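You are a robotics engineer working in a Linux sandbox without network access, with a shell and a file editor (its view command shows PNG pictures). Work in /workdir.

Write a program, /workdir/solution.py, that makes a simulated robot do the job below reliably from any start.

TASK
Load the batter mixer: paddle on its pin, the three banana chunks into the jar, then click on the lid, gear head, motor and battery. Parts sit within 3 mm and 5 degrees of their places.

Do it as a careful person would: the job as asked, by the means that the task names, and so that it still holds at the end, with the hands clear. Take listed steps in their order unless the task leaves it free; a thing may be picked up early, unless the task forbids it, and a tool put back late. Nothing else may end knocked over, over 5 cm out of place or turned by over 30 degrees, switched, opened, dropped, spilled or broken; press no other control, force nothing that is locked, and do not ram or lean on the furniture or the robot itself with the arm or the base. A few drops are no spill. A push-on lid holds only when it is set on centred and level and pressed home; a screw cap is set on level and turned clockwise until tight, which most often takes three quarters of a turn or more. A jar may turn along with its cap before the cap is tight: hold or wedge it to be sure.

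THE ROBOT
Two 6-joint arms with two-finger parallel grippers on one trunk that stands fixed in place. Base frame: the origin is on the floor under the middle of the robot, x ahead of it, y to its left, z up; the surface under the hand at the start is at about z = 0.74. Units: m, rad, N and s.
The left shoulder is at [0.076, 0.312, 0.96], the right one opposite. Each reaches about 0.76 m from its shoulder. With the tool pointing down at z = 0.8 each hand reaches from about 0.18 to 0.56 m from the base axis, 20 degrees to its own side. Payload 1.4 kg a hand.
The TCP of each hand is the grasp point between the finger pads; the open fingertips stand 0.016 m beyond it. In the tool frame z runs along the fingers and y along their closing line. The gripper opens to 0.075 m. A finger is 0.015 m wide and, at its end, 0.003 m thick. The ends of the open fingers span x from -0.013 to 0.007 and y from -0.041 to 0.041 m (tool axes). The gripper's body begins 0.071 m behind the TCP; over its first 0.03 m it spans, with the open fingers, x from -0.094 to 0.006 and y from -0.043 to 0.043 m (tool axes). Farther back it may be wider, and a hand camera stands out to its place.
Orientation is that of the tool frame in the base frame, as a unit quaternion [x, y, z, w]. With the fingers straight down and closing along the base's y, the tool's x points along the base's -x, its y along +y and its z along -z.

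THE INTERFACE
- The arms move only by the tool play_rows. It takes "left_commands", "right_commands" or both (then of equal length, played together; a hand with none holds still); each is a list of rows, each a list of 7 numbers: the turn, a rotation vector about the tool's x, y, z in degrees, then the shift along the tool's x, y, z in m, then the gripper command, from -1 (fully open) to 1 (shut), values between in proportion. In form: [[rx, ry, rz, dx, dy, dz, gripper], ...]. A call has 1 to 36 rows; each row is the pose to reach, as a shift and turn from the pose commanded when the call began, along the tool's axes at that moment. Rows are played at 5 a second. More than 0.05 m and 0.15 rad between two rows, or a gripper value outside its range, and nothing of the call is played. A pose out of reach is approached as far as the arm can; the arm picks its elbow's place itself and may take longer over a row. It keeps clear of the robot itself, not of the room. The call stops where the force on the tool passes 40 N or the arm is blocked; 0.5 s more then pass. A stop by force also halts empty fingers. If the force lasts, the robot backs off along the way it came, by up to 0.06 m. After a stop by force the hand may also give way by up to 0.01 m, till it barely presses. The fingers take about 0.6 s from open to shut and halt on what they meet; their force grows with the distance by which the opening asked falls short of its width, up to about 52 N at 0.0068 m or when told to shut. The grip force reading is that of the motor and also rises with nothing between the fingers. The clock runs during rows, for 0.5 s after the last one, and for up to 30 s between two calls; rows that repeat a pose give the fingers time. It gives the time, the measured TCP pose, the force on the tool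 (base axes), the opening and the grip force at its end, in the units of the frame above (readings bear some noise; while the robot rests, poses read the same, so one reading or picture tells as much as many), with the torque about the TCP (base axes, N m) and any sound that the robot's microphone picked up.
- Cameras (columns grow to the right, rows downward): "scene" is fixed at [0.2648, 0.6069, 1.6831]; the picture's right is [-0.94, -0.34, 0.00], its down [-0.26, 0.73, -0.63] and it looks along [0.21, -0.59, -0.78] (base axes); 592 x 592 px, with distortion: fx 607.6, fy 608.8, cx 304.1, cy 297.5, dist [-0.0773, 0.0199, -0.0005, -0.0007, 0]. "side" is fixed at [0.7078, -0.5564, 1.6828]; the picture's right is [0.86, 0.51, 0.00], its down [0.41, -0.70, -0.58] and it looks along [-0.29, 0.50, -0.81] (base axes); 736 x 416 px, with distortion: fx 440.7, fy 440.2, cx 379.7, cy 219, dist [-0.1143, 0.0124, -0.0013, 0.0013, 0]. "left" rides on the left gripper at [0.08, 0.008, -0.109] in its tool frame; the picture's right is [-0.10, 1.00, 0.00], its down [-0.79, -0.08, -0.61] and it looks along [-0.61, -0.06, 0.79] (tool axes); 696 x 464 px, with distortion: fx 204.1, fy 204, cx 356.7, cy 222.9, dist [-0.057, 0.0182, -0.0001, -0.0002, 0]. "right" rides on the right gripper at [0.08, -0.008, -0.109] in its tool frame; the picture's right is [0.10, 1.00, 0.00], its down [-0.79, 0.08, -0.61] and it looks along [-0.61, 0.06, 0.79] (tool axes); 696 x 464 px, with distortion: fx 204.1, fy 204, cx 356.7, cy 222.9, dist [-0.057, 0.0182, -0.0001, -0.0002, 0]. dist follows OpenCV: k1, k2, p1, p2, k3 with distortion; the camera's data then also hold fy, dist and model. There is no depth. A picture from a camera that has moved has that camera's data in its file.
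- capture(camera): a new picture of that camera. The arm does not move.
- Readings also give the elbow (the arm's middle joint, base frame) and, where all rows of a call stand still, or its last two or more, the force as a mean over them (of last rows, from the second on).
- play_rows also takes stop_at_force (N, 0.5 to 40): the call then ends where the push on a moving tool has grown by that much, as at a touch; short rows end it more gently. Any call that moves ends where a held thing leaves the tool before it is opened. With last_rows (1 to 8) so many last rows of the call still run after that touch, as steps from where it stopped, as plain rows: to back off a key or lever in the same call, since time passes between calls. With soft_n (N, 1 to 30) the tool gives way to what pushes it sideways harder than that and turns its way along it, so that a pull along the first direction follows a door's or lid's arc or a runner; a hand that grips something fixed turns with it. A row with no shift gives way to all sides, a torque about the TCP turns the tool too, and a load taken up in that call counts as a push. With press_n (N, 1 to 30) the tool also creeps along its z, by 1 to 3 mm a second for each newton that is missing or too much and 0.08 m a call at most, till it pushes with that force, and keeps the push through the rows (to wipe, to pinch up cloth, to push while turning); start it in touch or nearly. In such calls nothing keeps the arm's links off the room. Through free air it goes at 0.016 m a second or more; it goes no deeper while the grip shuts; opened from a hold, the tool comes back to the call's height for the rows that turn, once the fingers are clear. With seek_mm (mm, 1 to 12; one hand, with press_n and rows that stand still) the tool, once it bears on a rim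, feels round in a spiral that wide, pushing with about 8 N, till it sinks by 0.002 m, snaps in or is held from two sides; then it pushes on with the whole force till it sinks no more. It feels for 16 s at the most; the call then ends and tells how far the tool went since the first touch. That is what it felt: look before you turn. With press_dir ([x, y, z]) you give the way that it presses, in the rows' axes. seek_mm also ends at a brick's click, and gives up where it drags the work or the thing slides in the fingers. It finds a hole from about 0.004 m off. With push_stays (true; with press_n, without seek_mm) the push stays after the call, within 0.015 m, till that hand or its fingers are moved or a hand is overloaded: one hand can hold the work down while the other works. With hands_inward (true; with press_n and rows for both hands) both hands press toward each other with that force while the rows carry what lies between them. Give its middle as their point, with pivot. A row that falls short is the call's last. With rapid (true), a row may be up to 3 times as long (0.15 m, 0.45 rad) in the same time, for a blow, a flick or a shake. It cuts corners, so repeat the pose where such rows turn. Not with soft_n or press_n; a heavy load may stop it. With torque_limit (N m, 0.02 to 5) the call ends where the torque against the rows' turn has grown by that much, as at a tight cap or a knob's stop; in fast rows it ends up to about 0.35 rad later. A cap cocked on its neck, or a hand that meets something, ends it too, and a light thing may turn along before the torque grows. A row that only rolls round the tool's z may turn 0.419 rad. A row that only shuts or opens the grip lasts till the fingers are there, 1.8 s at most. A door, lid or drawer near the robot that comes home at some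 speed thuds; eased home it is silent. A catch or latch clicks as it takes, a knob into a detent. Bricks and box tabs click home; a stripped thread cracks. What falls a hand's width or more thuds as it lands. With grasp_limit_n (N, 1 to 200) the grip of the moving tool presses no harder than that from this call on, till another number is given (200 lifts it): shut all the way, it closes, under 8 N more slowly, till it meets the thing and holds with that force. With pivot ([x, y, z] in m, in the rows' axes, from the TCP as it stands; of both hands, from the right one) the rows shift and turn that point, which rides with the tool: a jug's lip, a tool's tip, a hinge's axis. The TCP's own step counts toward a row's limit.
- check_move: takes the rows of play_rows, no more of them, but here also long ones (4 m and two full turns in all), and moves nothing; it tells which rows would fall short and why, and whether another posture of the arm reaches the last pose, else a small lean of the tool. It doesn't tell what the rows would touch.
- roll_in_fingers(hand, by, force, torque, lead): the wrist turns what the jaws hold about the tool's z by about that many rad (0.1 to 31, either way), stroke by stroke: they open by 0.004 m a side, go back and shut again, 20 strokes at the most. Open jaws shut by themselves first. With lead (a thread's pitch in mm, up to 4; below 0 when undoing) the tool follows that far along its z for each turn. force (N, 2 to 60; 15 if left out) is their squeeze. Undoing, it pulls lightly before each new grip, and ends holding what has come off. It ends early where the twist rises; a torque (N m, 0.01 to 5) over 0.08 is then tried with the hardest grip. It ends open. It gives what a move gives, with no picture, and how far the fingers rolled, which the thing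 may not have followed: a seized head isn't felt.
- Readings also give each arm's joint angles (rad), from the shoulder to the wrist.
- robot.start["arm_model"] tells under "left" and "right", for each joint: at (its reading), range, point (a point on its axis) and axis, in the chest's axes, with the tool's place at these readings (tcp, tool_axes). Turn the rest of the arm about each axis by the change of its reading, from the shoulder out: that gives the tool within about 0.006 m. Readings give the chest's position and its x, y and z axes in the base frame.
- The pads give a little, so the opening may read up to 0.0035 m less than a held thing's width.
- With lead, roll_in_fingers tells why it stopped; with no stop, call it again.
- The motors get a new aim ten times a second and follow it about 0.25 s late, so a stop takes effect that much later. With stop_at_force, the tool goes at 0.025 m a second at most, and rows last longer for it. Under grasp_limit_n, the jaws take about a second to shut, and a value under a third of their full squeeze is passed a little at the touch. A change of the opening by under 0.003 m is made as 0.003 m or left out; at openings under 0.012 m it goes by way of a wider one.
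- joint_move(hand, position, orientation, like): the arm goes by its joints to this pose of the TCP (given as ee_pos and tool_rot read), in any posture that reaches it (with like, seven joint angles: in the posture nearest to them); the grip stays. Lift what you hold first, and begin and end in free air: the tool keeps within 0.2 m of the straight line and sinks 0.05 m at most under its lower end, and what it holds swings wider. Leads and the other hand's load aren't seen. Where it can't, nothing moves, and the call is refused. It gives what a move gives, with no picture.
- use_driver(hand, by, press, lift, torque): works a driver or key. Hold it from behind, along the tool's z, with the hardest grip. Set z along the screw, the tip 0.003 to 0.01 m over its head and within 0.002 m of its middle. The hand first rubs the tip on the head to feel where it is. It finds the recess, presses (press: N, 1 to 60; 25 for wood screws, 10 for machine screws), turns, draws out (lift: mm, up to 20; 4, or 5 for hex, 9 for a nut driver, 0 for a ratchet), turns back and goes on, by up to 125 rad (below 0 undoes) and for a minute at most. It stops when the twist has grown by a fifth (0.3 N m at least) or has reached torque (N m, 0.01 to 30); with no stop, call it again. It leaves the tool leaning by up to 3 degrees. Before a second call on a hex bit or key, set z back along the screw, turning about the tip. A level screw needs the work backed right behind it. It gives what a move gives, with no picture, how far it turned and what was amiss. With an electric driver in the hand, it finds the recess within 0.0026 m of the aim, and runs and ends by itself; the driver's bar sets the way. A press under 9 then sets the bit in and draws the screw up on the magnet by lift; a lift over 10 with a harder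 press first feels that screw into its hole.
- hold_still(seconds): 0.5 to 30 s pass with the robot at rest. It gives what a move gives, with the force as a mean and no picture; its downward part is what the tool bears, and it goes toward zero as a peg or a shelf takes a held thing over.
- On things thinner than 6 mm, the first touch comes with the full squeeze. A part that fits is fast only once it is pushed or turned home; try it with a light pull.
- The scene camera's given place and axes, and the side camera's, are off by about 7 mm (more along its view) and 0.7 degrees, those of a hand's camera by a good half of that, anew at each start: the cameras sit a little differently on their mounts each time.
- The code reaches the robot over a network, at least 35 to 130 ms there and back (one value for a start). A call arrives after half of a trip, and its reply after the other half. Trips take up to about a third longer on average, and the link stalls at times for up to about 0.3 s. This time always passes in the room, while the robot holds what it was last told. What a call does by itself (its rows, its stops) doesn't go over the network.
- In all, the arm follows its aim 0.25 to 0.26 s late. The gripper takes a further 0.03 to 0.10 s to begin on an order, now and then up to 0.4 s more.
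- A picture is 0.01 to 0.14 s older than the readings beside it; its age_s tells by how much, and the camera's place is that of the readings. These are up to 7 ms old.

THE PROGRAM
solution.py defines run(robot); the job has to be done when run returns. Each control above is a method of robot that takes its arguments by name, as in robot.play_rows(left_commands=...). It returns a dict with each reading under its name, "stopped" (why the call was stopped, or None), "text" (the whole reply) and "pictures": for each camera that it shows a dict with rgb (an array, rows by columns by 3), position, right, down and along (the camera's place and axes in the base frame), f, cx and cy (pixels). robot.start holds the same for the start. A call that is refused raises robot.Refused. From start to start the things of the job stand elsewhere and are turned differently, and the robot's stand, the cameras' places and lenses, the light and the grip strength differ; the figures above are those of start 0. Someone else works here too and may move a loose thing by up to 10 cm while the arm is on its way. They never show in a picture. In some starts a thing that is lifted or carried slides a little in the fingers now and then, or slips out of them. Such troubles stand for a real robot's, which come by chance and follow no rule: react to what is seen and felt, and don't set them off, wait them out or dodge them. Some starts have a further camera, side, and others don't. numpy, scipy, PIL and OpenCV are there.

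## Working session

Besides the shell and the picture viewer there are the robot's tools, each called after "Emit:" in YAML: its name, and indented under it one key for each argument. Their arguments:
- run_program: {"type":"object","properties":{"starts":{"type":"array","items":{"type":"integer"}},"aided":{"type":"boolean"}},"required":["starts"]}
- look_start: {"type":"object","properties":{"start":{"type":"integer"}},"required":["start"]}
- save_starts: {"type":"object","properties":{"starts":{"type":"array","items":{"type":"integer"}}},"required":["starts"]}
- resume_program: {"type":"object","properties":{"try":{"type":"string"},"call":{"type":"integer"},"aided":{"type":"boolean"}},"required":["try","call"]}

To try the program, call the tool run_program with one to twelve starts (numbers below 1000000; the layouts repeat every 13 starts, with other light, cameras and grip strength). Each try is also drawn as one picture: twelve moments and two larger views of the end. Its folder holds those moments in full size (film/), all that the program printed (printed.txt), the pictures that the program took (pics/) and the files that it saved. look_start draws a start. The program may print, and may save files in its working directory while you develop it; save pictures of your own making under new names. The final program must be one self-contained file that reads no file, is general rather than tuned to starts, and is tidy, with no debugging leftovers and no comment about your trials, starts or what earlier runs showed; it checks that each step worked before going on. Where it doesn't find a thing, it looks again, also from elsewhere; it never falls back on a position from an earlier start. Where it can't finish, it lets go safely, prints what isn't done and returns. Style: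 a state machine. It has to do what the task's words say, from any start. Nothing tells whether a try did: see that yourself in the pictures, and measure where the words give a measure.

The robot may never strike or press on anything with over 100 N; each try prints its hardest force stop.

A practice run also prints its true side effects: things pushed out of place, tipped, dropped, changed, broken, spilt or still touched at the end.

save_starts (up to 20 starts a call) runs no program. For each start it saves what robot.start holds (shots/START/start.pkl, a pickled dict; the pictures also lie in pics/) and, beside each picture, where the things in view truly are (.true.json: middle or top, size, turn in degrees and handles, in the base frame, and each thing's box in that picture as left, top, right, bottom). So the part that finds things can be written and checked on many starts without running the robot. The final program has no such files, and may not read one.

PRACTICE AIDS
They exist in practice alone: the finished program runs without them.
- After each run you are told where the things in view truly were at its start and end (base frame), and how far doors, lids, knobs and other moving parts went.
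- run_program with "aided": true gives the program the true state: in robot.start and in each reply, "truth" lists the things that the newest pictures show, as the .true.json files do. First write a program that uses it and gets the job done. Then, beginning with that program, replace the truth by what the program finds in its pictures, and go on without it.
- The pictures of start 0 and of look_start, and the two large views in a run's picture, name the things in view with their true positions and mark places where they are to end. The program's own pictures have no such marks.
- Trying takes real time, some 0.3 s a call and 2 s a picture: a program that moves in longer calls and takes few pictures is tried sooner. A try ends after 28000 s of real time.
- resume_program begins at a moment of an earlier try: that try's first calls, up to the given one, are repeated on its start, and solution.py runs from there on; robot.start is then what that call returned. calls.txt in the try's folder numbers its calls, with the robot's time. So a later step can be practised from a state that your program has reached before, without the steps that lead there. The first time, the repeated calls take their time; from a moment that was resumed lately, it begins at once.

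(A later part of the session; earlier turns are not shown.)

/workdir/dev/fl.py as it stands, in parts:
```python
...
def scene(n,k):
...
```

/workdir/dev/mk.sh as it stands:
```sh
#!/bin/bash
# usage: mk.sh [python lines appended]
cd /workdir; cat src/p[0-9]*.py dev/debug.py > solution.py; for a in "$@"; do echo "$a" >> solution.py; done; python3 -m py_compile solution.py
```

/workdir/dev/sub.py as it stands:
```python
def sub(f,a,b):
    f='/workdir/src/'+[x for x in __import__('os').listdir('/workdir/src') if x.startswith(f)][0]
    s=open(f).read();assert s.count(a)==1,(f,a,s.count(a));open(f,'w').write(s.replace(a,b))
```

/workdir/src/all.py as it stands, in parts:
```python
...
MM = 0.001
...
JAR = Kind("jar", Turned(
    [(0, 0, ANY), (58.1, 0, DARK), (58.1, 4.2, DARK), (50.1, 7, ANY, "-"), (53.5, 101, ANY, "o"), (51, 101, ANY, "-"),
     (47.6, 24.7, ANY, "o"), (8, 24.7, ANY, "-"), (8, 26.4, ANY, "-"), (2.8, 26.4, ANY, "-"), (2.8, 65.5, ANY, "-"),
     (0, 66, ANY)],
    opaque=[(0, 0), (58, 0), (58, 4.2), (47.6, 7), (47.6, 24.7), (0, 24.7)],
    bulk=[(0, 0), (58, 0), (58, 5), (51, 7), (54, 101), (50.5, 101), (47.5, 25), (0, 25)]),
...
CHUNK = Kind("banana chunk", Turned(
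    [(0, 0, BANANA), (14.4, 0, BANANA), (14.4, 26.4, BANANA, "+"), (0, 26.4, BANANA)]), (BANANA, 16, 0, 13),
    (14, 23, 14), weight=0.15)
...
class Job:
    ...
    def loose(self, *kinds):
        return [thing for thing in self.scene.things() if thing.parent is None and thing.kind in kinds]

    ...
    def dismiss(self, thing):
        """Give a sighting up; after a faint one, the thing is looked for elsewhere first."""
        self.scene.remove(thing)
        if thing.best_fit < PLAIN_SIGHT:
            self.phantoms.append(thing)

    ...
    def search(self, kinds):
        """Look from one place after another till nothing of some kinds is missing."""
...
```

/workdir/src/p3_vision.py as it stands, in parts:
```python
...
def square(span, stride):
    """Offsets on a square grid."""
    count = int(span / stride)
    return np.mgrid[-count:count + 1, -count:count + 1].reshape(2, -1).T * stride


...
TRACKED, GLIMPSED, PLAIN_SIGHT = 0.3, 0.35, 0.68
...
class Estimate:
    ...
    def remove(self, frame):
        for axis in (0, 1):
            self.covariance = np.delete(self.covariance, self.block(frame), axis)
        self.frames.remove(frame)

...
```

```bash
cd /workdir; cat src/p5_plan.py; sed -n 1,251p src/p4_motion.py
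```

```text
# ---------------------------------------------------------------- planning

OTHER = {"left": "right", "right": "left"}
SPINS = np.array([pose(rz(angle)) for angle in np.arange(36) * 10 * DEG])
HAND_CORNERS = {side: np.vstack([PALM.corners, CUFF.corners, CAMERA_CASE[side].corners]) for side in SIDES}
DETOURS = np.pad([(-0.15, 0, 0), (-0.3, 0.1, 0.1), (-0.3, 0.3, 0), (-0.55, 0.25, 0.2), (-0.6, 0.6, -0.1),
                  (-0.9, 0.6, 0.2), (0, -0.3, 0.3), (0, -0.6, 0.6)], ((0, 0), (1, 2)))
ROOMY_LOW, ROOMY_HIGH = np.array([[-1.3, -1.43, 0.52, -1.43, 0.44, -1.96], [1.3, 1.95, 2.85, 1.43, 2.7, 1.96]])
LEAFLET_FOOT, LEAFLET_LEAN, LEAFLET_BERTH = (0.135, 0.18), 0.35, 0.05
LEAST_REACH = 0.22
STAGING_COST, ROLLING_COST, CRAMPED = 2.0, 0.3, 9.0
HOVER, ABOVE, JAR_SHIFT = 4 * MM, 30 * MM, 38 * MM
STAGING_SPOTS = [(x, y, z) for x, z in ((-0.19, TABLE_TOP - BOARD_TOP), (-0.05, 0)) for y in np.arange(-4, 5) * 0.085]

Pick = namedtuple("Pick", "cost side grasp opening staged")


def lookout(side, inward, reach, height, tilt):
    """Joint angles with the hand swung in toward the robot's middle and leaning forward, both by degrees."""
    heading = SIDES[side] * inward * DEG
    place = shoulder(side) * [1, 1, 0] + [reach * np.cos(heading), reach * np.sin(heading), height]
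    return solve_joints(side, pose(leaning(heading, tilt * DEG), place))


PARKED = {side: lookout(side, 0, 0.33, 0.97, 32) for side in SIDES}


def strain(q):
    """How awkward postures are; without end where they leave no room for corrections."""
    roomy = ((q > ROOMY_LOW) & (q < ROOMY_HIGH)).all(axis=-1)
    cost = (3 * np.maximum(abs(q[..., 0]) - 0.8, 0) ** 2 + 10 * np.maximum(1.0 - q[..., 2], 0) ** 2
            + 2 * np.maximum(q[..., 2] - 2.3, 0) ** 2 + 0.6 * (q[..., 4] - np.pi / 2) ** 2 + 0.15 * q[..., 5] ** 2)
    return np.where(roomy, cost, np.inf)


def crowding(slack):
    cost = 0.4 * np.maximum(1 - slack / (5 * MM), 0) ** 2 + np.maximum(-slack / MM, 0)
    return np.where(slack > -7 * MM, cost, np.inf)


class Room:
    """What one arm has to keep clear of, at some opening and perhaps with a thing in hand."""

    def __init__(self, scene, side, width, skip=(), others=None, close=()):
        self.side, self.width, self.board, self.table = side, width, inverse(scene.board), scene.table
        tool = scene.tools[side]
        things = [thing for thing in scene.things() if thing not in skip]
        held = [apply(thing.local, thing.shape.skin) for thing in things if thing.parent is tool]
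        self.load = held[0] if held else np.zeros((0, 3))
        self.things = [(thing.shape, inverse(thing.pose()), apply(thing.pose(), thing.shape.skin), thing.middle(),
                        0 if thing.kind is SAUCER or thing in close else 5 * MM)
                       for thing in things if thing.parent is not tool]
        other = scene.tools[OTHER[side]]
        others = [other.true_joints()] if others is None else others
        self.blocks = [(block, inverse(T), apply(T, block.middle))
                       for q in others for block, T in arm_blocks(other.side, q, OPENING)]
        self.leaflet, skins = scene.leaflet, [apply(self.board, each[2]) for each in self.things]
        depths = [skin[:, 0].max() for skin in skins if abs(skin[:, 1] - self.leaflet).min() < LEAFLET_HALF_WIDTH]
        self.foot = np.clip(max(depths, default=0), *LEAFLET_FOOT)
        fingers = [apply(place, block.corners) for block, place in gripper_blocks(width)[:4]]
        self.tips = np.vstack(fingers + [HAND_CORNERS[side]])

    def floor_slack(self, points, margins):
        local = apply(self.board, points)
        before = self.foot + LEAFLET_LEAN * local[..., 2] - local[..., 0] + 10 * MM
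        beside = abs(local[..., 1] - self.leaflet) - LEAFLET_HALF_WIDTH - LEAFLET_BERTH
        gaps = [points[..., 2] - TABLE_TOP, BOARD.distance(local), np.maximum(before, beside), PLINTH.distance(points),
                CABINET.distance(local - [0, self.table, 0])]
        return (np.min(gaps, axis=0) - margins).min(axis=-1)

    def rough_slack(self, tools):
        """Room between the hand and the furniture, board or leaflet, for many tool poses at once."""
        points = np.einsum("nij,kj->nki", tools[:, :3, :3], self.tips) + tools[:, None, :3, 3]
        return self.floor_slack(points, 0.04 * np.linalg.norm(self.tips, axis=1))

    def slack(self, q):
        """Room to spare round the arm, beyond a margin that grows with the distance from the fingers."""
        T, blocks = forward(self.side, q), arm_blocks(self.side, q, self.width)
        points = np.vstack([apply(place, block.points) for block, place in blocks] + [apply(T, self.load)])
        margins = np.minimum(0.04 * np.linalg.norm(points - T[:3, 3], axis=1), 15 * MM)
        reach = np.hypot(*(T[:3, 3] - shoulder(self.side))[:2])
        slack = min(self.floor_slack(points, margins), reach - LEAST_REACH, 40 * MM)
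        for shape, back, skin, middle, berth in self.things:
            near = np.linalg.norm(points - middle, axis=1) < 0.08 + max(shape.height / 2, 0.05)
            if near.any():
                gaps = [block.distance(apply(inverse(place), skin)).min() - margin * MM
                        for (block, place), margin in zip(blocks, (0, 1, 0, 1, 3, 4, 4))]
                gaps.append((shape.distance(apply(back, points[near])) - margins[near]).min())
                slack = min(slack, min(gaps) - berth)
        for block, back, middle in self.blocks:
            near = np.linalg.norm(points - middle, axis=1) < block.span + 0.07
            if near.any():
                slack = min(slack, block.distance(apply(back, points[near])).min() - 25 * MM)
        return slack

    def rough_cost(self, ways, extra=0.0):
        """For rows of tool poses, what it costs to reach all of a row, leaving the things aside."""
        cost = np.zeros(ways.shape[:-3]) + extra
        for stage in range(ways.shape[-3]):
            left = np.isfinite(cost)
            cost[left] += strain(solve_joints(self.side, ways[left, stage])) / ways.shape[-3]
        left = np.isfinite(cost)
        cost[left] += crowding(self.rough_slack(ways[left, 0]))
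        return cost

    def choose(self, ways, extra=0.0, checks=(), tries=150):
        """Of rows of tool poses, the cheapest whose poses are all clear: (cost, index), or (inf, None).

        The checks give further costs for a row's index, and are asked only where it matters.
        """
        rough, best = self.rough_cost(ways, extra), (np.inf, None)
        for i in np.argsort(rough)[:tries]:
            if rough[i] >= best[0]:
                break
            cost = rough[i]
            for q in solve_joints(self.side, ways[i]):
                if cost < best[0]:
                    cost += 0.5 * crowding(self.slack(q))
            for check in checks:
                if cost < best[0]:
                    cost += check(i)
            best = min(best, (cost, i), key=lambda each: each[0])
        return best

    def toll(self, start, T):
        """Nothing if there is a free way from some joint angles to a tool pose, else without end."""
        return 0 if self.route(start, solve_joints(self.side, T)) else np.inf

    def route(self, start, goal):
        """Joint waypoints to a goal that keep clear of everything, or None."""
        return self.route_with(18 * MM, start, goal) or self.route_with(8 * MM, start, goal)

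    def route_with(self, berth, start, goal):
        ends = [(forward(self.side, q)[:3, 3], min(self.slack(q), berth) - 2 * MM) for q in (start, goal)]

        def clear(a, b):
            points = np.linspace(a, b, int(2.5 * steps_between(self.side, a, b)) + 2)[1:]
            for q in points[np.argsort(np.arange(len(points)) % 4)]:
                place = forward(self.side, q)[:3, 3]
                if self.slack(q) < min(berth, *(slack + 0.1 * np.linalg.norm(place - end) for end, slack in ends)):
                    return False
            return True

        def detours(q, moves):
            points = np.clip(q + moves, JOINT_LOW + 0.1, JOINT_HIGH - 0.1)
            return [q] + [point for point in points if clear(q, point)]

        if clear(start, goal):
            return [goal]
        shuffle = np.random.default_rng(0).normal
        varied = [DETOURS * shuffle(1, 0.3, DETOURS.shape) + shuffle(0, 0.2, DETOURS.shape) for _ in range(4)]
        for moves in (DETOURS, *varied):
            pairs = sorted(itertools.product(detours(start, moves), detours(goal, moves)),
                           key=lambda pair: abs(pair[0] - start).sum() + abs(pair[1] - goal).sum())
            for a, b in pairs[1:]:
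                if clear(a, b):
                    return [a, b, goal]
        return None


def access(scene, side, tools):
    """A check of tool poses by their index: whether the arm can get there as things stand now."""
    room, start = Room(scene, side, scene.widths[side]), scene.tools[side].true_joints()
    return lambda i: room.toll(start, tools[i])


def stand_off(tools):
    """Where the hand looks from before it reaches for a thing."""
    return shifted(tools, 22 * MM * UP - 55 * MM * tools[..., :3, 2])


def lift_height(kind):
    return 50 * MM if kind is PADDLE else 35 * MM


def picking(tools, kind):
    """For tool poses at a thing, all the poses that the hand goes through to take it up."""
    before = stand_off(tools)
    return np.stack([tools, (tools + before) / 2, before, lifted(tools, lift_height(kind))], axis=-3)


def clear_height(kind):
    """How far over its seat a part is well clear of the jar and of what is on it."""
    return JAR.shape.height - kind.seat + ABOVE / 2 if kind is PADDLE else kind.travel + ABOVE


def seating(tools, kind):
    return np.stack([tools, lifted(tools, clear_height(kind))], axis=-3)


def grasps(kind):
    """Tool poses in a thing's frame, closing across its axis, each with how little it is liked."""
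    options = [(pose(leaning(0, lean * DEG), UP * height) @ pose(p=-UP * short * MM),
                0.15 * rank + 0.06 * short + 0.15 * ((abs(lean) - 40) / 30) ** 2)
               for lean in range(-75, 151, 5)
               for rank, height in enumerate(kind.grip_heights) for short in (0, 5, 10)]
    return np.array([grasp for grasp, _ in options]), np.array([cost for _, cost in options])


def turns_from(T, tools):
    """The angles by which tool poses are turned from one pose."""
    return np.arccos(np.clip((np.einsum("nij,ij->n", tools[:, :3, :3], T[:3, :3]) - 1) / 2, -1, 1))


def fit_to_press(grasp, leeway):
    """Whether the tool leans so that it can press the thing home and its camera can watch."""
    return abs(np.arctan2(-grasp[2, 0], -grasp[2, 2]) - 47.5 * DEG) < 27.5 * DEG + leeway and abs(grasp[2, 1]) < 0.1


class Planner:
    """Finds how to hold a thing so that it can be fitted, if need be after setting it down another way."""

    def __init__(self, scene, thing):
        self.scene, self.thing, self.kind = scene, thing, thing.kind
        self.grasps, self.liking = grasps(self.kind)
        self.rooms = {side: Room(scene, side, self.kind.opening, [thing], [PARKED[OTHER[side]]], scene.things(JAR))
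                      for side in SIDES}
        self.seat = scene.one(JAR).pose() @ pose(p=UP * self.kind.seat)
        self.fitting = {side: np.array([self.fitting_cost(side, grasp) for grasp in self.grasps]) for side in SIDES}
        self.stages = None

    def fitting_cost(self, side, grasp):
        if self.kind is CHUNK:
            return 0.0 if np.isfinite(self.rooms[side].rough_cost(self.over_jar(side)[:, None])).any() else np.inf
        if not fit_to_press(grasp, 1 * DEG):
            return np.inf
        return 2 * self.rooms[side].choose(seating(self.seat @ SPINS @ grasp, self.kind), tries=3)[0]

    def over_jar(self, side):
        place = apply(self.seat, UP * (JAR.shape.height + 50 * MM))
        return np.array([pose(leaning(bearing(side, place), tilt * DEG), place) for tilt in (30, 50, 65)])

    def staging_places(self):
        """Free poses on the board or before it, each with what it costs to go on from there."""
        if self.stages is None:
            lying = [rz(angle) @ ry(90 * DEG) @ rz(90 * DEG) for angle in np.arange(12) * 30 * DEG]
            turns = lying * (self.kind is not LID) + [np.eye(3)] * (self.kind is not PADDLE)
            spots = [spot for spot in apply(self.scene.board, STAGING_SPOTS) if all(
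                np.hypot(*(spot - thing.middle())[:2]) > thing.shape.radius + 0.08 for thing in self.scene.things())]
            skin, height = self.kind.shape.skin, self.kind.shape.height
            places = np.array([pose(R, spot - R[:, 2] * height / 2 * [1, 1, 0] - UP * (skin @ R[2]).min())
                               for spot in spots for R in turns])
            onward = np.full(len(places), np.inf)
            for side in SIDES:
                total = self.liking + self.fitting[side]
                costs = (total[i] + self.staging_costs(side, places, self.grasps[i]).min(axis=1)
                         for i in np.argsort(total)[:np.isfinite(total).sum()])
                for cost in itertools.islice((each for each in costs if np.isfinite(each).any()), 12):
                    onward = np.minimum(onward, cost)
            onward += ROLLING_COST * (places[:, 2, 2] < 0.5)
            self.stages = places[np.isfinite(onward)], onward[np.isfinite(onward)]
        return self.stages

    def staging_costs(self, side, places, grasp):
        return self.rooms[side].rough_cost(picking(places[:, None] @ SPINS @ grasp, self.kind)[:, :, ::2])

    def holds(self):
        """Tool poses round the thing as it rests, with each one's grasp and how far it is off square."""
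        T = self.thing.pose()
        lying = abs(T[2, 2]) < 0.5
        if lying:
            T = T @ pose(rz(np.arctan2(T[2, 1], T[2, 0])))
        tools = (T @ SPINS @ self.grasps[:, None]).reshape(-1, 4, 4)
        grasp = np.repeat(np.arange(len(self.grasps)), len(SPINS))
        keep = (tools[:, 2, 2] < -0.2) & (abs(tools[:, 2, 1]) < 0.55)
        skews = np.repeat([0, -10, 10, -20, 20, -27, 27] if lying else [0], keep.sum())
        tools, grasp = np.resize(tools[keep], (len(skews), 4, 4)), np.resize(grasp[keep], len(skews))
        for skew in set(skews):
            tools[skews == skew, :3, :3] = rz(skew * DEG) @ tools[skews == skew, :3, :3]
        return tools, grasp, abs(skews)

    def pick(self, hand=None, like=None, unlike=()):
        """The cheapest way to take the thing up, or None.

        If given, it is with that hand and turned much like one tool pose, and rather unlike some others.
        """
        (tools, grasp, skews), options = self.holds(), []
        if hand:
            alike = turns_from(like, tools) < 13 * DEG
            tools, grasp, skews = tools[alike], grasp[alike], skews[alike]
        ways, dislike = picking(tools, self.kind), self.liking[grasp]
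        for T in unlike:
            if np.linalg.norm(T[:3, 3] - self.thing.middle()) < 50 * MM:
< truncated lines 286-340 >
...      for other in scene.things() if other is not jar]
        if scene.over_board(jar.middle()) > 42 * MM and min(gaps) > JAR.shape.radius + 15 * MM:
            pick = Planner(scene, thing).pick()
            if pick and pick.cost < cost:
                cost, best = pick.cost, shift
    jar.local = start
    return best


def drop_pose(scene, side, chunk, taken):
    """A low tool pose from which a chunk falls into the jar away from the paddle and from earlier chunks."""
    jar, room = scene.one(JAR).pose(), Room(scene, side, 2 * CHUNK.grip_radius + 6 * MM, close=scene.things(JAR))
    in_hand, heading = apply(chunk.local, UP * CHUNK.shape.height / 2), bearing(side, jar[:3, 3])
    tools, costs = [], []
    for around, depth, swing, tilt in itertools.product(range(0, 360, 20), (30, 20, 10, 0), (-30, 0, 30),
                                                        range(15, 70, 10)):
        spot = rz(around * DEG) @ [29 * MM, 0, JAR.shape.height - depth * MM]
        R = leaning(heading + swing * DEG, tilt * DEG)
        tools.append(pose(R, apply(jar, spot) - R @ in_hand))
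        overlap = sum(max(0, 1 - np.hypot(*(spot - each)[:2]) / (40 * MM)) for each in taken)
        costs.append(0.025 * (30 - depth) + 3 * overlap)
    tools = np.array(tools)
    ways = np.stack([lifted(tools, height * MM) for height in (0, 20, 65)], axis=1)
    index = room.choose(ways, np.array(costs), [access(scene, side, ways[:, -1])], 500)[1]
    return None if index is None else tools[index]


def vantage(scene, side, target, others, across, best_dip):
    """Joint angles from which a hand's camera sees a place from near by, clear of some postures of the other arm.

    It looks as nearly as it can at right angles to the direction `across`, and down by `best_dip` degrees.
    """
    room, mount = Room(scene, side, OPENING, others=others), inverse(camera_mount(side))
    screens = [(block, inverse(T)) for block, T in arm_blocks(OTHER[side], others[0], 50 * MM)]
    ring = target + 20 * MM * SPINS[::6, :3, 0]
    cameras, costs = [], []
    for heading, dip, distance, aside in itertools.product(np.arange(-130, 131, 10) * DEG, (14, 26, 40),
                                                           (0.16, 0.19, 0.22, 0.26, 0.31), (-32, -16, 0, 16, 32)):
        sight = rz(heading) @ ry(dip * DEG)[:, 0]
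        R = rz(heading + aside * DEG) @ ry((70 + dip) * DEG) @ rz(90 * DEG)
        cameras.append(pose(R, target - sight * distance))
        skew = max(abs(np.cross(unit(across * [1, 1, 0]), rz(heading)[:, 0])[2]), 0.1)
        costs.append(8 * distance / skew + 0.012 * abs(dip - best_dip) + 0.003 * abs(aside))

    def hidden(i):
        eye = cameras[i][:3, 3]
        return 2 * np.any([block.hides(apply(back, ring), apply(back, eye)) for block, back in screens], axis=0).mean()

    tools = np.array(cameras) @ mount
    index = room.choose(tools[:, None], np.array(costs), [hidden, access(scene, side, tools)], 600)[1]
    return None if index is None else solve_joints(side, tools[index])


# ---------------------------------------------------------------- moving the soft arms

STIFFNESS = np.array([80, 80, 80, 10, 10, 10.0])
FLEX = 0.0007
LEAST_SQUEEZE, GENTLE_SQUEEZE, JAW_STEP = 0.35, 1.1, 3 * MM
STEP_SHIFT, STEP_TURN, MOST_ROWS = 0.04, 0.13, 36


class Setback(Exception):
    """A step did not go as it should have."""


def read_joints(reply, side):
    """Joint readings, refined with the more finely given position of the tool."""
    q = np.array(reply[side + "_joint angles"], float)[[0, 1, 3, 4, 5, 6]]
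    place = forward(side, q)[:3, 3]
    J = jacobian(side, q, place)[:3]
    return q + J.T @ np.linalg.solve(J @ J.T + 0.04 * np.eye(3), np.array(reply[side + "_ee_pos"]) - place)


def steps_between(side, a, b):
    """How many rows the way from one set of joint angles to another takes."""
    change = inverse(forward(side, a)) @ forward(side, b)
    return max(np.linalg.norm(change[:3, 3]) / STEP_SHIFT, np.linalg.norm(turn_vector(change[:3, :3])) / STEP_TURN,
               abs(b - a).max() / STEP_TURN)


class Body:
    """The robot with its two arms, and the scene that its readings and pictures keep up to date."""

    def __init__(self, robot):
        self.robot = robot
        self.scene = Scene({side: read_joints(robot.start, side) for side in SIDES})
        self.arms = {side: Arm(self, side) for side in SIDES}
        self.clicks = 0

    def call(self, control, **arguments):
        try:
            reply = getattr(self.robot, control)(**arguments)
        except self.robot.Refused as refusal:
            self.forget_aims()
            raise Setback(f"{control} was refused: {refusal}")
        for side in SIDES:
            self.scene.move(side, read_joints(reply, side), reply[side + "_grip_width"])
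            self.arms[side].squeeze = reply[side + "_grip_force"]
        self.clicks += bool(re.search("heard:.*(snap|click)", reply["text"]))
        return reply

    def forget_aims(self):
        """After any stop, both arms are commanded to stay wherever they were then."""
        for arm in self.arms.values():
            arm.aim = None

    def picture(self, side):
        return Picture(self.robot.capture(camera=side)["pictures"][side], self.scene.cameras[side])


class Arm:
    """One arm. Goals are true joint angles; aims lead them by what friction and load take away."""

    def __init__(self, body, side):
        self.body, self.side, self.tool = body, side, body.scene.tools[side]
        self.aim, self.grip, self.weight, self.squeeze = None, -1.0, 0.0, 0.0
        self.friction = np.array([[0.4, 1.05, 0.9, 0.8, 0.5, 0.5], [0.4, 1.45, 1.0, 0.8, 0.5, 0.5]]) * DEG

    @property
    def joints(self):
        return self.tool.true_joints()

    @property
    def width(self):
        return self.body.scene.widths[self.side]

    def pose(self):
        return self.tool.pose()

    def hold_here(self):
        """Make the commanded pose known by commanding the one that is read."""
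        aim = self.tool.joints.copy()
        T = forward(self.side, aim)
        self.body.call("joint_move", hand=self.side, position=T[:3, 3].tolist(),
                       orientation=Rotation.from_matrix(T[:3, :3]).as_quat().tolist())
        self.aim = aim

    def grips(self):
        """Whether the fingers feel something between them; a light grip may need more than one reading."""
        for _ in range(2):
            if self.squeeze <= LEAST_SQUEEZE:
                self.body.call("hold_still", seconds=0.5)
        return self.squeeze > LEAST_SQUEEZE and self.width > 5 * MM

    def play(self, aims):
        if self.aim is None:
            self.hold_here()
        rows = [self.aim]
        for aim in np.clip(aims, JOINT_LOW + 0.01, JOINT_HIGH - 0.01):
            rows += list(np.linspace(rows[-1], aim, int(steps_between(self.side, rows[-1], aim)) + 2)[1:])
        for first in range(1, len(rows), MOST_ROWS):
            batch, start = rows[first:first + MOST_ROWS], inverse(forward(self.side, self.aim))
            changes = [start @ forward(self.side, aim) for aim in batch]
            commands = [[*(turn_vector(T[:3, :3]) / DEG).tolist(), *T[:3, 3].tolist(), self.grip] for T in changes]
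            reply = self.body.call("play_rows", **{self.side + "_commands": commands})
            stopped, self.aim = reply["stopped"] or ("out of reach" in reply["text"] and "fell short"), batch[-1]
            if stopped:
                self.body.forget_aims()
                if "left the tool" not in stopped or (self.weight and not self.grips()):
                    raise Setback(f"the {self.side} arm {stopped}")
                return self.play(rows[first + int(re.search(r"row (\d+)", stopped)[1]):] or rows[-1:])

    def set_opening(self, width):
        if self.aim is None:
            self.hold_here()
        self.grip = float(np.clip(1 - 2 * width / OPENING, -1, 1))
        self.play([self.aim])

    def pinch(self, width):
        """Close on a soft thing, a millimetre tighter each time, till the fingers just feel it.

        Jaws that end short add a whole further step, so each touch asks a little less than their shortest one.
        """
        for _ in range(6):
            self.set_opening(width + JAW_STEP + 4 * MM)
            self.set_opening(width + JAW_STEP)
            self.set_opening(self.width - JAW_STEP + 0.4 * MM)
            first = self.squeeze
            self.play([self.aim])
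            if (first + self.squeeze) / 2 > GENTLE_SQUEEZE:
                break
            width = self.width - 1.1 * MM

    def bend(self, q, force, point=None):
        """How far the aims have to lead for the tool to exert a force."""
        point = forward(self.side, q)[:3, 3] if point is None else point
        return jacobian(self.side, q, point)[:3].T @ force / STIFFNESS

    def lead(self, direction):
        """How far the aims have to lead for the joints to move one way or the other."""
        return np.where(direction > 0, self.friction[0], self.friction[1]) * direction

    def idle_lead(self):
        """The lead that is farthest from moving the joints either way."""
        return (self.friction[0] - self.friction[1]) / 2

    def follow(self, path, pace=0.8):
        """Go through joint waypoints, easing in and out."""
        path = np.array([self.joints, *path])
        marks = np.cumsum([0] + [steps_between(self.side, a, b) + 1e-6 for a, b in zip(path[:-1], path[1:])])
        count = int(marks[-1] / pace) + 3
        speed = np.minimum(np.minimum(np.arange(count) + 1, count - np.arange(count)), 3)
        stations = np.cumsum(np.append(0, speed)) / speed.sum() * marks[-1]
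        points = np.column_stack([np.interp(stations, marks, column) for column in path.T])
        direction, aims = np.zeros(6), []
        for before, q in zip(points[:-1], points[1:]):
            direction = np.clip(direction + (q - before) / (0.25 * DEG), -1, 1)
            aims.append(q - self.tool.local + 0.9 * self.lead(direction) + self.bend(q, UP * self.weight))
        self.play(aims + aims[-1:])
        self.learn_friction(np.sign(direction) * (abs(path[-1] - path[-2]) > 2 * DEG))

    def settle(self, goal, point, tolerance):
        """Bring a point over its goal with the nimble wrist, moving as few of the sticky big joints as will do."""
        slant = 2 * DEG * tolerance / MM
        allowed = np.array([tolerance, tolerance, 1.2 * MM + tolerance, slant, slant, 4 * DEG])
        J = jacobian(self.side, goal, point) / allowed[:, None]
        stress, effects = np.array([4, 4, 1, 1, 1, 1]), np.linalg.norm(J, axis=0)

        def size(miss):
            return max(np.hypot(*miss[:2]), abs(miss[2]), np.hypot(*miss[3:5]), abs(miss[5]))

        if self.aim is None:
            self.hold_here()
        for _ in range(12):
            miss = J @ (goal - self.joints)
            if size(miss) < 1 or abs(self.lag()).max() > 3.2 * DEG:
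                return
            for big in ([], [0], [2], [1], [0, 2], [0, 1], [0, 1, 2]):
                step, moving = np.zeros(6), big + [3, 4, 5]
                A = J[:, moving] * stress[:, None]
                step[moving] = np.linalg.solve(A.T @ A + np.diag(0.05 * effects[moving]) ** 2, A.T @ (miss * stress))
                if size(miss - J @ step) < 0.8:
                    break
            step *= effects * abs(step) > 0.4
            if not step.any():
                return
            self.nudge(step)

    def nudge(self, step):
        """Move some joints a little while friction holds the others."""
        before, sign, size = self.tool.joints, np.sign(step), 0.7 * abs(step)
        rest = before + self.bend(self.joints, UP * self.weight)
        push = np.maximum((self.aim - rest) * sign + np.maximum(size, 0.12 * DEG), 0.85 * abs(self.lead(sign)) + size)
        aim = rest + np.where(sign != 0, sign * push, self.idle_lead())
        self.play([aim, aim])
        self.learn_friction(sign * ((self.tool.joints - before) * sign > 0.2 * DEG))

    def glide(self, goal, rows):
        """Move the joints that differ from a goal evenly to it, the wrist yielding; friction holds the others."""
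        sign = np.sign(goal - self.joints) * (abs(goal - self.joints) > 0.1 * DEG)
        lead = np.where(sign != 0, self.lead(sign) * [1, 1, 1, 0.7, 0.7, 0.7], self.idle_lead())
        self.play([q - self.tool.local + lead + self.bend(q, UP * self.weight)
                   for q in np.linspace(self.joints, goal, rows)])

    def lag(self):
        """How far the joints trail their aims, beyond what the load explains."""
        return self.aim - self.tool.joints - self.bend(self.joints, UP * self.weight)

    def learn_friction(self, direction):
        """Take up the lag of the joints that have just moved."""
        lag = self.lag() * direction
        for joint in np.flatnonzero(direction):
            row = int(direction[joint] < 0)
            self.friction[row, joint] += 0.35 * (np.clip(lag[joint], 0.1 * DEG, 2.6 * DEG) - self.friction[row, joint])

    def line(self, T):
        """Joint waypoints along the straight way to a tool pose."""
        path = straight(self.side, self.pose(), T)
        if path is None:
            raise Setback(f"the {self.side} arm cannot reach along its way")
        return path

    def go(self, T, point=None, tolerance=None, pace=0.3):
        """Take the tool straight to a pose, and settle there if a tolerance is given."""
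        path = self.line(T)
        if tolerance is None or abs(path[-1] - self.joints).max() > 0.8 * DEG:
            self.follow(path, pace)
        if tolerance is not None:
            self.settle(path[-1], T[:3, 3] if point is None else point, tolerance)

    def push(self, q, point, forces):
        """Bear down on what stops the tool at some joint angles with one force after another, by leading the aims."""
        self.play([q - self.tool.local + self.bend(q, UP * (self.weight - force), point) * (1 + FLEX * STIFFNESS)
                   + np.eye(6)[1] * self.friction[0, 1] * min(1, force / 2) for force in forces])


def sunk(side, q, point, shift):
    """Joint angles that raise or lower a point on the tool with the shoulder and the wrist's pitch alone."""
    q, goal, place = q.copy(), point + shift, apply(inverse(forward(side, q)), point)
    for _ in range(3):
        point = apply(forward(side, q), place)
        q[[1, 3]] += np.linalg.lstsq(jacobian(side, q, point)[:3, [1, 3]], goal - point, rcond=None)[0]
    return q


def straight(side, start, end):
    """Joint waypoints between two tool poses, or None if one is out of reach."""
    shift, swing = end[:3, 3] - start[:3, 3], turn_vector(end[:3, :3] @ start[:3, :3].T)
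    shares = np.linspace(0, 1, int(np.linalg.norm(shift) / 0.012) + 2)[1:]
    tools = [pose(turn(swing * share) @ start[:3, :3], start[:3, 3] + shift * share) for share in shares]
    path = solve_joints(side, np.array(tools))
    return path if ((path > JOINT_LOW) & (path < JOINT_HIGH)).all() else None
```

```bash
cd /workdir/dev; cat > /tmp/ed1.py <<'EOF'
from sub import sub
sub('p6','''JAR_INSIDE = np.array([(x, y, 42 * MM) for x, y in square(46 * MM, 3 * MM) if np.hypot(x, y) < 46 * MM])''',
'''JAR_INSIDE = np.array([(x, y, z) for z in (42, 50) for x, y in square(46, 3) if np.hypot(x, y) < 46]) * MM''')
sub('p6','''np.median(change)) > 0.1) > 0.05:''','''np.median(change)) > 0.15) > 0.015:''')
sub('p6','''        """Give a sighting up; after a faint one, the thing is looked for elsewhere first."""
        self.scene.remove(thing)
        if thing.best_fit < PLAIN_SIGHT:''','''        """Give a sighting up; after a faint one or several setbacks, the thing is looked for elsewhere first."""
        self.scene.remove(thing)
        if thing.best_fit < PLAIN_SIGHT or self.setbacks > 2:''')
sub('p6','''        kind = self.steps[0]
        if not (self.jar and self.loose(kind)):
            self.search([JAR, kind])
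        if not (self.jar and self.loose(kind)):
''','''        kind = self.steps[0]
        if not (self.jar and self.loose(kind)):
            self.search([JAR, kind])
        if kind is CHUNK and self.steps.count(CHUNK) <= self.unproven and self.setbacks > 2:
            for lookalike in self.loose(CHUNK):
                self.dismiss(lookalike)
        if not (self.jar and self.loose(kind)):
''')
sub('p6','''print("A chunk that went down over the jar lies nowhere outside it.")''','''print("A chunk went down over the jar, and none is to be had outside it.")''')
EOF
PYTHONPATH=. python3 /tmp/ed1.py; cd ..; grep -n "def square" -A5 src/p3_vision.py; sed -n 80,140p dev/debug.py
```

```text
18:def square(span, stride):
19-    """Offsets on a square grid."""
20-    count = int(span / stride)
21-    return np.mgrid[-count:count + 1, -count:count + 1].reshape(2, -1).T * stride
22-
23-
    L(f'     hold q{q:.2f} slid {np.linalg.norm((t.local@inverse(b))[:3,3])*1000:.1f}mm {angle_between(b[:3,2],t.local[:3,2])/DEG:.1f}deg w{self.arm.width*1000:.1f}',held_note());return res
Job.check_hold=check_hold
wrap(Arm,'pinch',lambda s,r,w:L('     pinch',[(round(c['r'][s.side+'_grip_width']*1000,1),c['r'][s.side+'_grip_force']) for c in Dbg.calls[-18:] if c['state']==Dbg.state and c['r'][s.side+'_grip_width']<.0295]))
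_settle=Arm.settle
def settle(self,goal,point,tol):
    n=Dbg.n;_settle(self,goal,point,tol);L(f'     settle {Dbg.n-n} calls',jacobian(self.side,goal,point)[:3]@(goal-self.joints)*1000,'lag',(self.aim-self.tool.joints-self.bend(self.joints,UP*self.weight))/DEG)
Arm.settle=settle
def on_contents(s,r,p):
    if getattr(Dbg,'cont',None) is not None and Dbg.job.thing not in s.scene.frames:
        c=r-Dbg.cont;c=abs(c-np.median(c));L('     contents',[round(float(np.mean(c>t)),3) for t in (.05,.1,.15,.2)],'in view',round(np.mean(r>0),2))
    Dbg.cont=r
wrap(Job,'jar_contents',on_contents)
def state(name):
    f=getattr(Job,name)
    def g(self):
        Dbg.state=name;L(f'== {name} {self.steps[0].name if self.steps else ""} #{Dbg.n} t={Dbg.t:.0f} real={time.time()-Dbg.t0:.0f}')
        if name in SAVE_AT:
            d={k:v for k,v in vars(self).items() if k not in('body','scene','arms','thing','arm','steps','pick','survey','fallen','phantoms','handle')}
            pickle.dump(dict(n=Dbg.n,state=name,scene=dump_scene(self.scene),vars=d,steps=[k.name for k in self.steps],fallen=[k.name for k in self.fallen],pick=self.pick and tuple(self.pick),handle=self.handle and tuple(self.handle),thing=self.scene.frames.index(self.thing) if self.thing in self.scene.frames else None,arm=self.arm and self.arm.side,arms={s:{k:v for k,v in vars(a).items() if k not in('body','tool')} for s,a in self.arms.items()}),open(f'state{Dbg.n}_{name}.pkl','wb'))
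        if STOP(self,name): return None
        try: return f(self)
        except Setback as e: L("  !! ",e);raise
        except Exception: L("  !! EXC",traceback.format_exc());raise
    g.__name__=name;setattr(Job,name,g)
SAVE_AT=('choose','carry','insert','recover','stage');VERBOSE=('insert','press','release','stage','make_room','regrip');RESUME=None;STOP=lambda job,name:False
for n in 'survey choose approach grasp carry stage drop make_room align aim insert press regrip release inspect recover finish give_up'.split(): state(n)
def run(robot):
    Dbg.log=open('log.txt','w');Dbg.pics=[];Dbg.calls=[];Dbg.n=0;Dbg.t0=time.time();job=Dbg.job=Job(robot)
    if RESUME:
        d=pickle.load(open(RESUME,'rb'));load_scene(d['scene'],job.scene);vars(job).update(d['vars']);job.steps=[KINDS[k] for k in d['steps']];Dbg.n=d['n'];job.fallen={KINDS[k] for k in d.get('fallen',())}
        job.pick=d['pick'] and Pick(*d['pick']);job.handle=d.get('handle') and Pick(*d['handle']);job.thing=d['thing'] and job.scene.frames[d['thing']];job.arm=d['arm'] and job.arms[d['arm']]
        for s,v in d['arms'].items(): vars(job.arms[s]).update(v)
        job.survey=getattr(job,d['state'])
    try: job.run()
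    except Exception: L(traceback.format_exc());print(traceback.format_exc()[-500:])
    finally: close_pics(job.scene);pickle.dump(Dbg.calls,open('calls.pkl','wb'));pickle.dump(Dbg.pics,open('pics.pkl','wb'));print('left to do',len(job.steps),'calls',Dbg.n,'real %.0f'%(time.time()-Dbg.t0))
```

```bash
cd /workdir; dev/mk.sh "Job.jar_contents=lambda self,picture: np.ones(10)"; tail -2 solution.py
```

```text
    finally: close_pics(job.scene);pickle.dump(Dbg.calls,open('calls.pkl','wb'));pickle.dump(Dbg.pics,open('pics.pkl','wb'));print('left to do',len(job.steps),'calls',Dbg.n,'real %.0f'%(time.time()-Dbg.t0))
Job.jar_contents=lambda self,picture: np.ones(10)
```

Emit:
run_program:
  starts: [6099,6301,6315,6329]
  aided: true

```text
start 6099: the program ran to its end; ended at 1099 s after 695 calls; force stops 0; side effects: none; picture: runs/048_start6099/film.png
truly, at the start (base frame, m): mixer jar middle [0.567, -0.097, 0.804], turned 83.0 degrees; mixing paddle middle [0.494, 0.166, 0.8], turned -14.0 degrees; banana chunk middle [0.491, 0.322, 0.772], turned -89.0 degrees; banana chunk middle [0.487, 0.263, 0.772], turned -39.0 degrees; banana chunk middle [0.541, 0.289, 0.772], turned 11.0 degrees; splash lid middle [0.591, -0.313, 0.771], turned -175.0 degrees; gear head middle [0.448, -0.267, 0.776], turned 14.0 degrees; motor unit middle [0.574, 0.101, 0.777], turned 130.0 degrees; battery pack middle [0.57, -0.439, 0.772], turned -109.0 degrees; banana saucer middle [0.507, 0.292, 0.76], turned -89.0 degrees
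truly, at the end (base frame, m): mixer jar middle [0.567, -0.097, 0.804], turned 83.0 degrees; mixing paddle middle [0.567, -0.097, 0.827], turned -47.0 degrees; banana chunk middle [0.564, -0.066, 0.798], turned -133.0 degrees; banana chunk middle [0.558, -0.12, 0.794], turned -48.0 degrees; banana chunk middle [0.54, -0.093, 0.794], turned -138.0 degrees; splash lid middle [0.567, -0.097, 0.864], turned -155.0 degrees; gear head middle [0.567, -0.097, 0.888], turned 23.0 degrees; motor unit middle [0.567, -0.097, 0.942], turned -158.0 degrees; battery pack middle [0.567, -0.097, 0.994], turned -79.0 degrees; banana saucer middle [0.507, 0.292, 0.76], turned -89.0 degrees; mixer board middle [0.529, -0.033, 0.762], turned -89.0 degrees
Setback: the banana chunk is not between the fingers
Setback: no way to take up the banana chunk
Setback: no way to take up the banana chunk
A chunk went down over the jar, and none is to be had outside it.
A chunk went down over the jar, and none is to be had outside it.
Setback: the banana chunk is not between the fingers
Setback: the banana chunk is not between the fingers
Setback: no way to take up the banana chunk
A chunk went down over the jar, and none is to be had outside it.
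The mixer is loaded and put together.
left to do 0 calls 695 real 1479

start 6301: the program ran to its end; ended at 1383 s after 739 calls; force stops 0; side effects: none; picture: runs/048_start6301/film.png
truly, at the start (base frame, m): mixer jar middle [0.506, -0.036, 0.804], turned -117.0 degrees; mixing paddle middle [0.485, 0.147, 0.8], turned -16.0 degrees; banana chunk middle [0.489, 0.303, 0.772], turned -91.0 degrees; banana chunk middle [0.483, 0.245, 0.772], turned -41.0 degrees; banana chunk middle [0.537, 0.268, 0.772], turned 9.0 degrees; splash lid middle [0.448, -0.336, 0.771], turned -91.0 degrees; gear head middle [0.607, -0.423, 0.776], turned -174.0 degrees; motor unit middle [0.502, -0.162, 0.777], turned -155.0 degrees; battery pack middle [0.565, -0.313, 0.772], turned -133.0 degrees; banana saucer middle [0.503, 0.272, 0.76], turned -91.0 degrees
truly, at the end (base frame, m): mixer jar middle [0.506, -0.036, 0.804], turned -117.0 degrees; mixing paddle middle [0.506, -0.036, 0.827], turned -42.0 degrees; banana chunk middle [0.482, -0.012, 0.802], turned -123.0 degrees; banana chunk middle [0.532, -0.035, 0.798], turned -146.0 degrees; banana chunk middle [0.497, -0.061, 0.794], turned 70.0 degrees; splash lid middle [0.506, -0.036, 0.864], turned -62.0 degrees; gear head middle [0.506, -0.036, 0.888], turned -135.0 degrees; motor unit middle [0.506, -0.036, 0.942], turned 2.0 degrees; battery pack middle [0.506, -0.036, 0.994], turned -103.0 degrees; banana saucer middle [0.503, 0.272, 0.76], turned -91.0 degrees; mixer board middle [0.51, -0.053, 0.762], turned -91.0 degrees
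Setback: the banana chunk is not where it was
Setback: the banana chunk is not between the fingers
Setback: the banana chunk is not between the fingers
A chunk went down over the jar, and none is to be had outside it.
Setback: no way to take up the banana chunk
A chunk went down over the jar, and none is to be had outside it.
A chunk went down over the jar, and none is to be had outside it.
The mixer is loaded and put together.
left to do 0 calls 739 real 1827

start 6315: the program ran to its end; ended at 852 s after 577 calls; force stops 0; side effects: none; picture: runs/048_start6315/film.png
truly, at the start (base frame, m): mixer jar middle [0.557, 0.056, 0.804], turned 25.0 degrees; mixing paddle middle [0.532, 0.197, 0.8], turned -17.0 degrees; banana chunk middle [0.537, 0.353, 0.772], turned -92.0 degrees; banana chunk middle [0.53, 0.294, 0.772], turned -42.0 degrees; banana chunk middle [0.585, 0.317, 0.772], turned 8.0 degrees; splash lid middle [0.507, -0.304, 0.771], turned 26.0 degrees; gear head middle [0.65, -0.362, 0.776], turned -29.0 degrees; motor unit middle [0.531, -0.16, 0.777], turned -166.0 degrees; battery pack middle [0.527, -0.473, 0.763], turned -54.0 degrees; banana saucer middle [0.551, 0.321, 0.76], turned -92.0 degrees
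truly, at the end (base frame, m): mixer jar middle [0.559, 0.057, 0.804], turned 25.0 degrees; mixing paddle middle [0.559, 0.057, 0.827], turned -45.0 degrees; banana chunk middle [0.53, 0.054, 0.794], turned 171.0 degrees; banana chunk middle [0.589, 0.052, 0.793], turned -78.0 degrees; banana chunk middle [0.566, 0.024, 0.793], turned -16.0 degrees; splash lid middle [0.559, 0.057, 0.864], turned 55.0 degrees; gear head middle [0.559, 0.057, 0.888], turned 19.0 degrees; motor unit middle [0.559, 0.057, 0.942], turned 113.0 degrees; battery pack middle [0.559, 0.057, 0.994], turned -176.0 degrees; banana saucer middle [0.551, 0.321, 0.76], turned -92.0 degrees; mixer board middle [0.554, -0.004, 0.762], turned -92.0 degrees
A chunk went down over the jar, and none is to be had outside it.
A chunk went down over the jar, and none is to be had outside it.
A chunk went down over the jar, and none is to be had outside it.
The mixer is loaded and put together.
left to do 0 calls 577 real 1124

start 6329: the program ran to its end; ended at 1012 s after 594 calls; force stops 0; side effects: none; picture: runs/048_start6329/film.png
truly, at the start (base frame, m): mixer jar middle [0.582, -0.118, 0.804], turned -120.0 degrees; mixing paddle middle [0.484, 0.118, 0.8], turned -12.0 degrees; banana chunk middle [0.477, 0.274, 0.772], turned -87.0 degrees; banana chunk middle [0.474, 0.215, 0.772], turned -37.0 degrees; banana chunk middle [0.527, 0.243, 0.772], turned 13.0 degrees; splash lid middle [0.473, -0.284, 0.771], turned 92.0 degrees; gear head middle [0.578, -0.389, 0.776], turned -176.0 degrees; motor unit middle [0.574, -0.259, 0.777], turned -141.0 degrees; battery pack middle [0.467, -0.404, 0.772], turned 94.0 degrees; banana saucer middle [0.493, 0.244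, 0.76], turned -87.0 degrees
truly, at the end (base frame, m): mixer jar middle [0.582, -0.118, 0.804], turned -119.0 degrees; mixing paddle middle [0.582, -0.118, 0.827], turned -40.0 degrees; banana chunk middle [0.613, -0.12, 0.798], turned -124.0 degrees; banana chunk middle [0.562, -0.101, 0.802], turned -58.0 degrees; banana chunk middle [0.582, -0.149, 0.794], turned 96.0 degrees; splash lid middle [0.582, -0.118, 0.864], turned 113.0 degrees; gear head middle [0.582, -0.118, 0.888], turned -134.0 degrees; motor unit middle [0.582, -0.118, 0.942], turned 157.0 degrees; battery pack middle [0.582, -0.118, 0.994], turned 136.0 degrees; banana saucer middle [0.493, 0.244, 0.76], turned -87.0 degrees; mixer board middle [0.523, -0.08, 0.762], turned -87.0 degrees
A chunk went down over the jar, and none is to be had outside it.
A chunk went down over the jar, and none is to be had outside it.
Setback: no way to take up the banana chunk
Setback: the banana chunk is not where it was
Setback: no way to take up the banana chunk
A chunk went down over the jar, and none is to be had outside it.
Setback: the left arm stopped in row 7 (left hand): the held thing left the tool; the commanded pose is now the measured one
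The mixer is loaded and put together.
left to do 0 calls 594 real 1357
```

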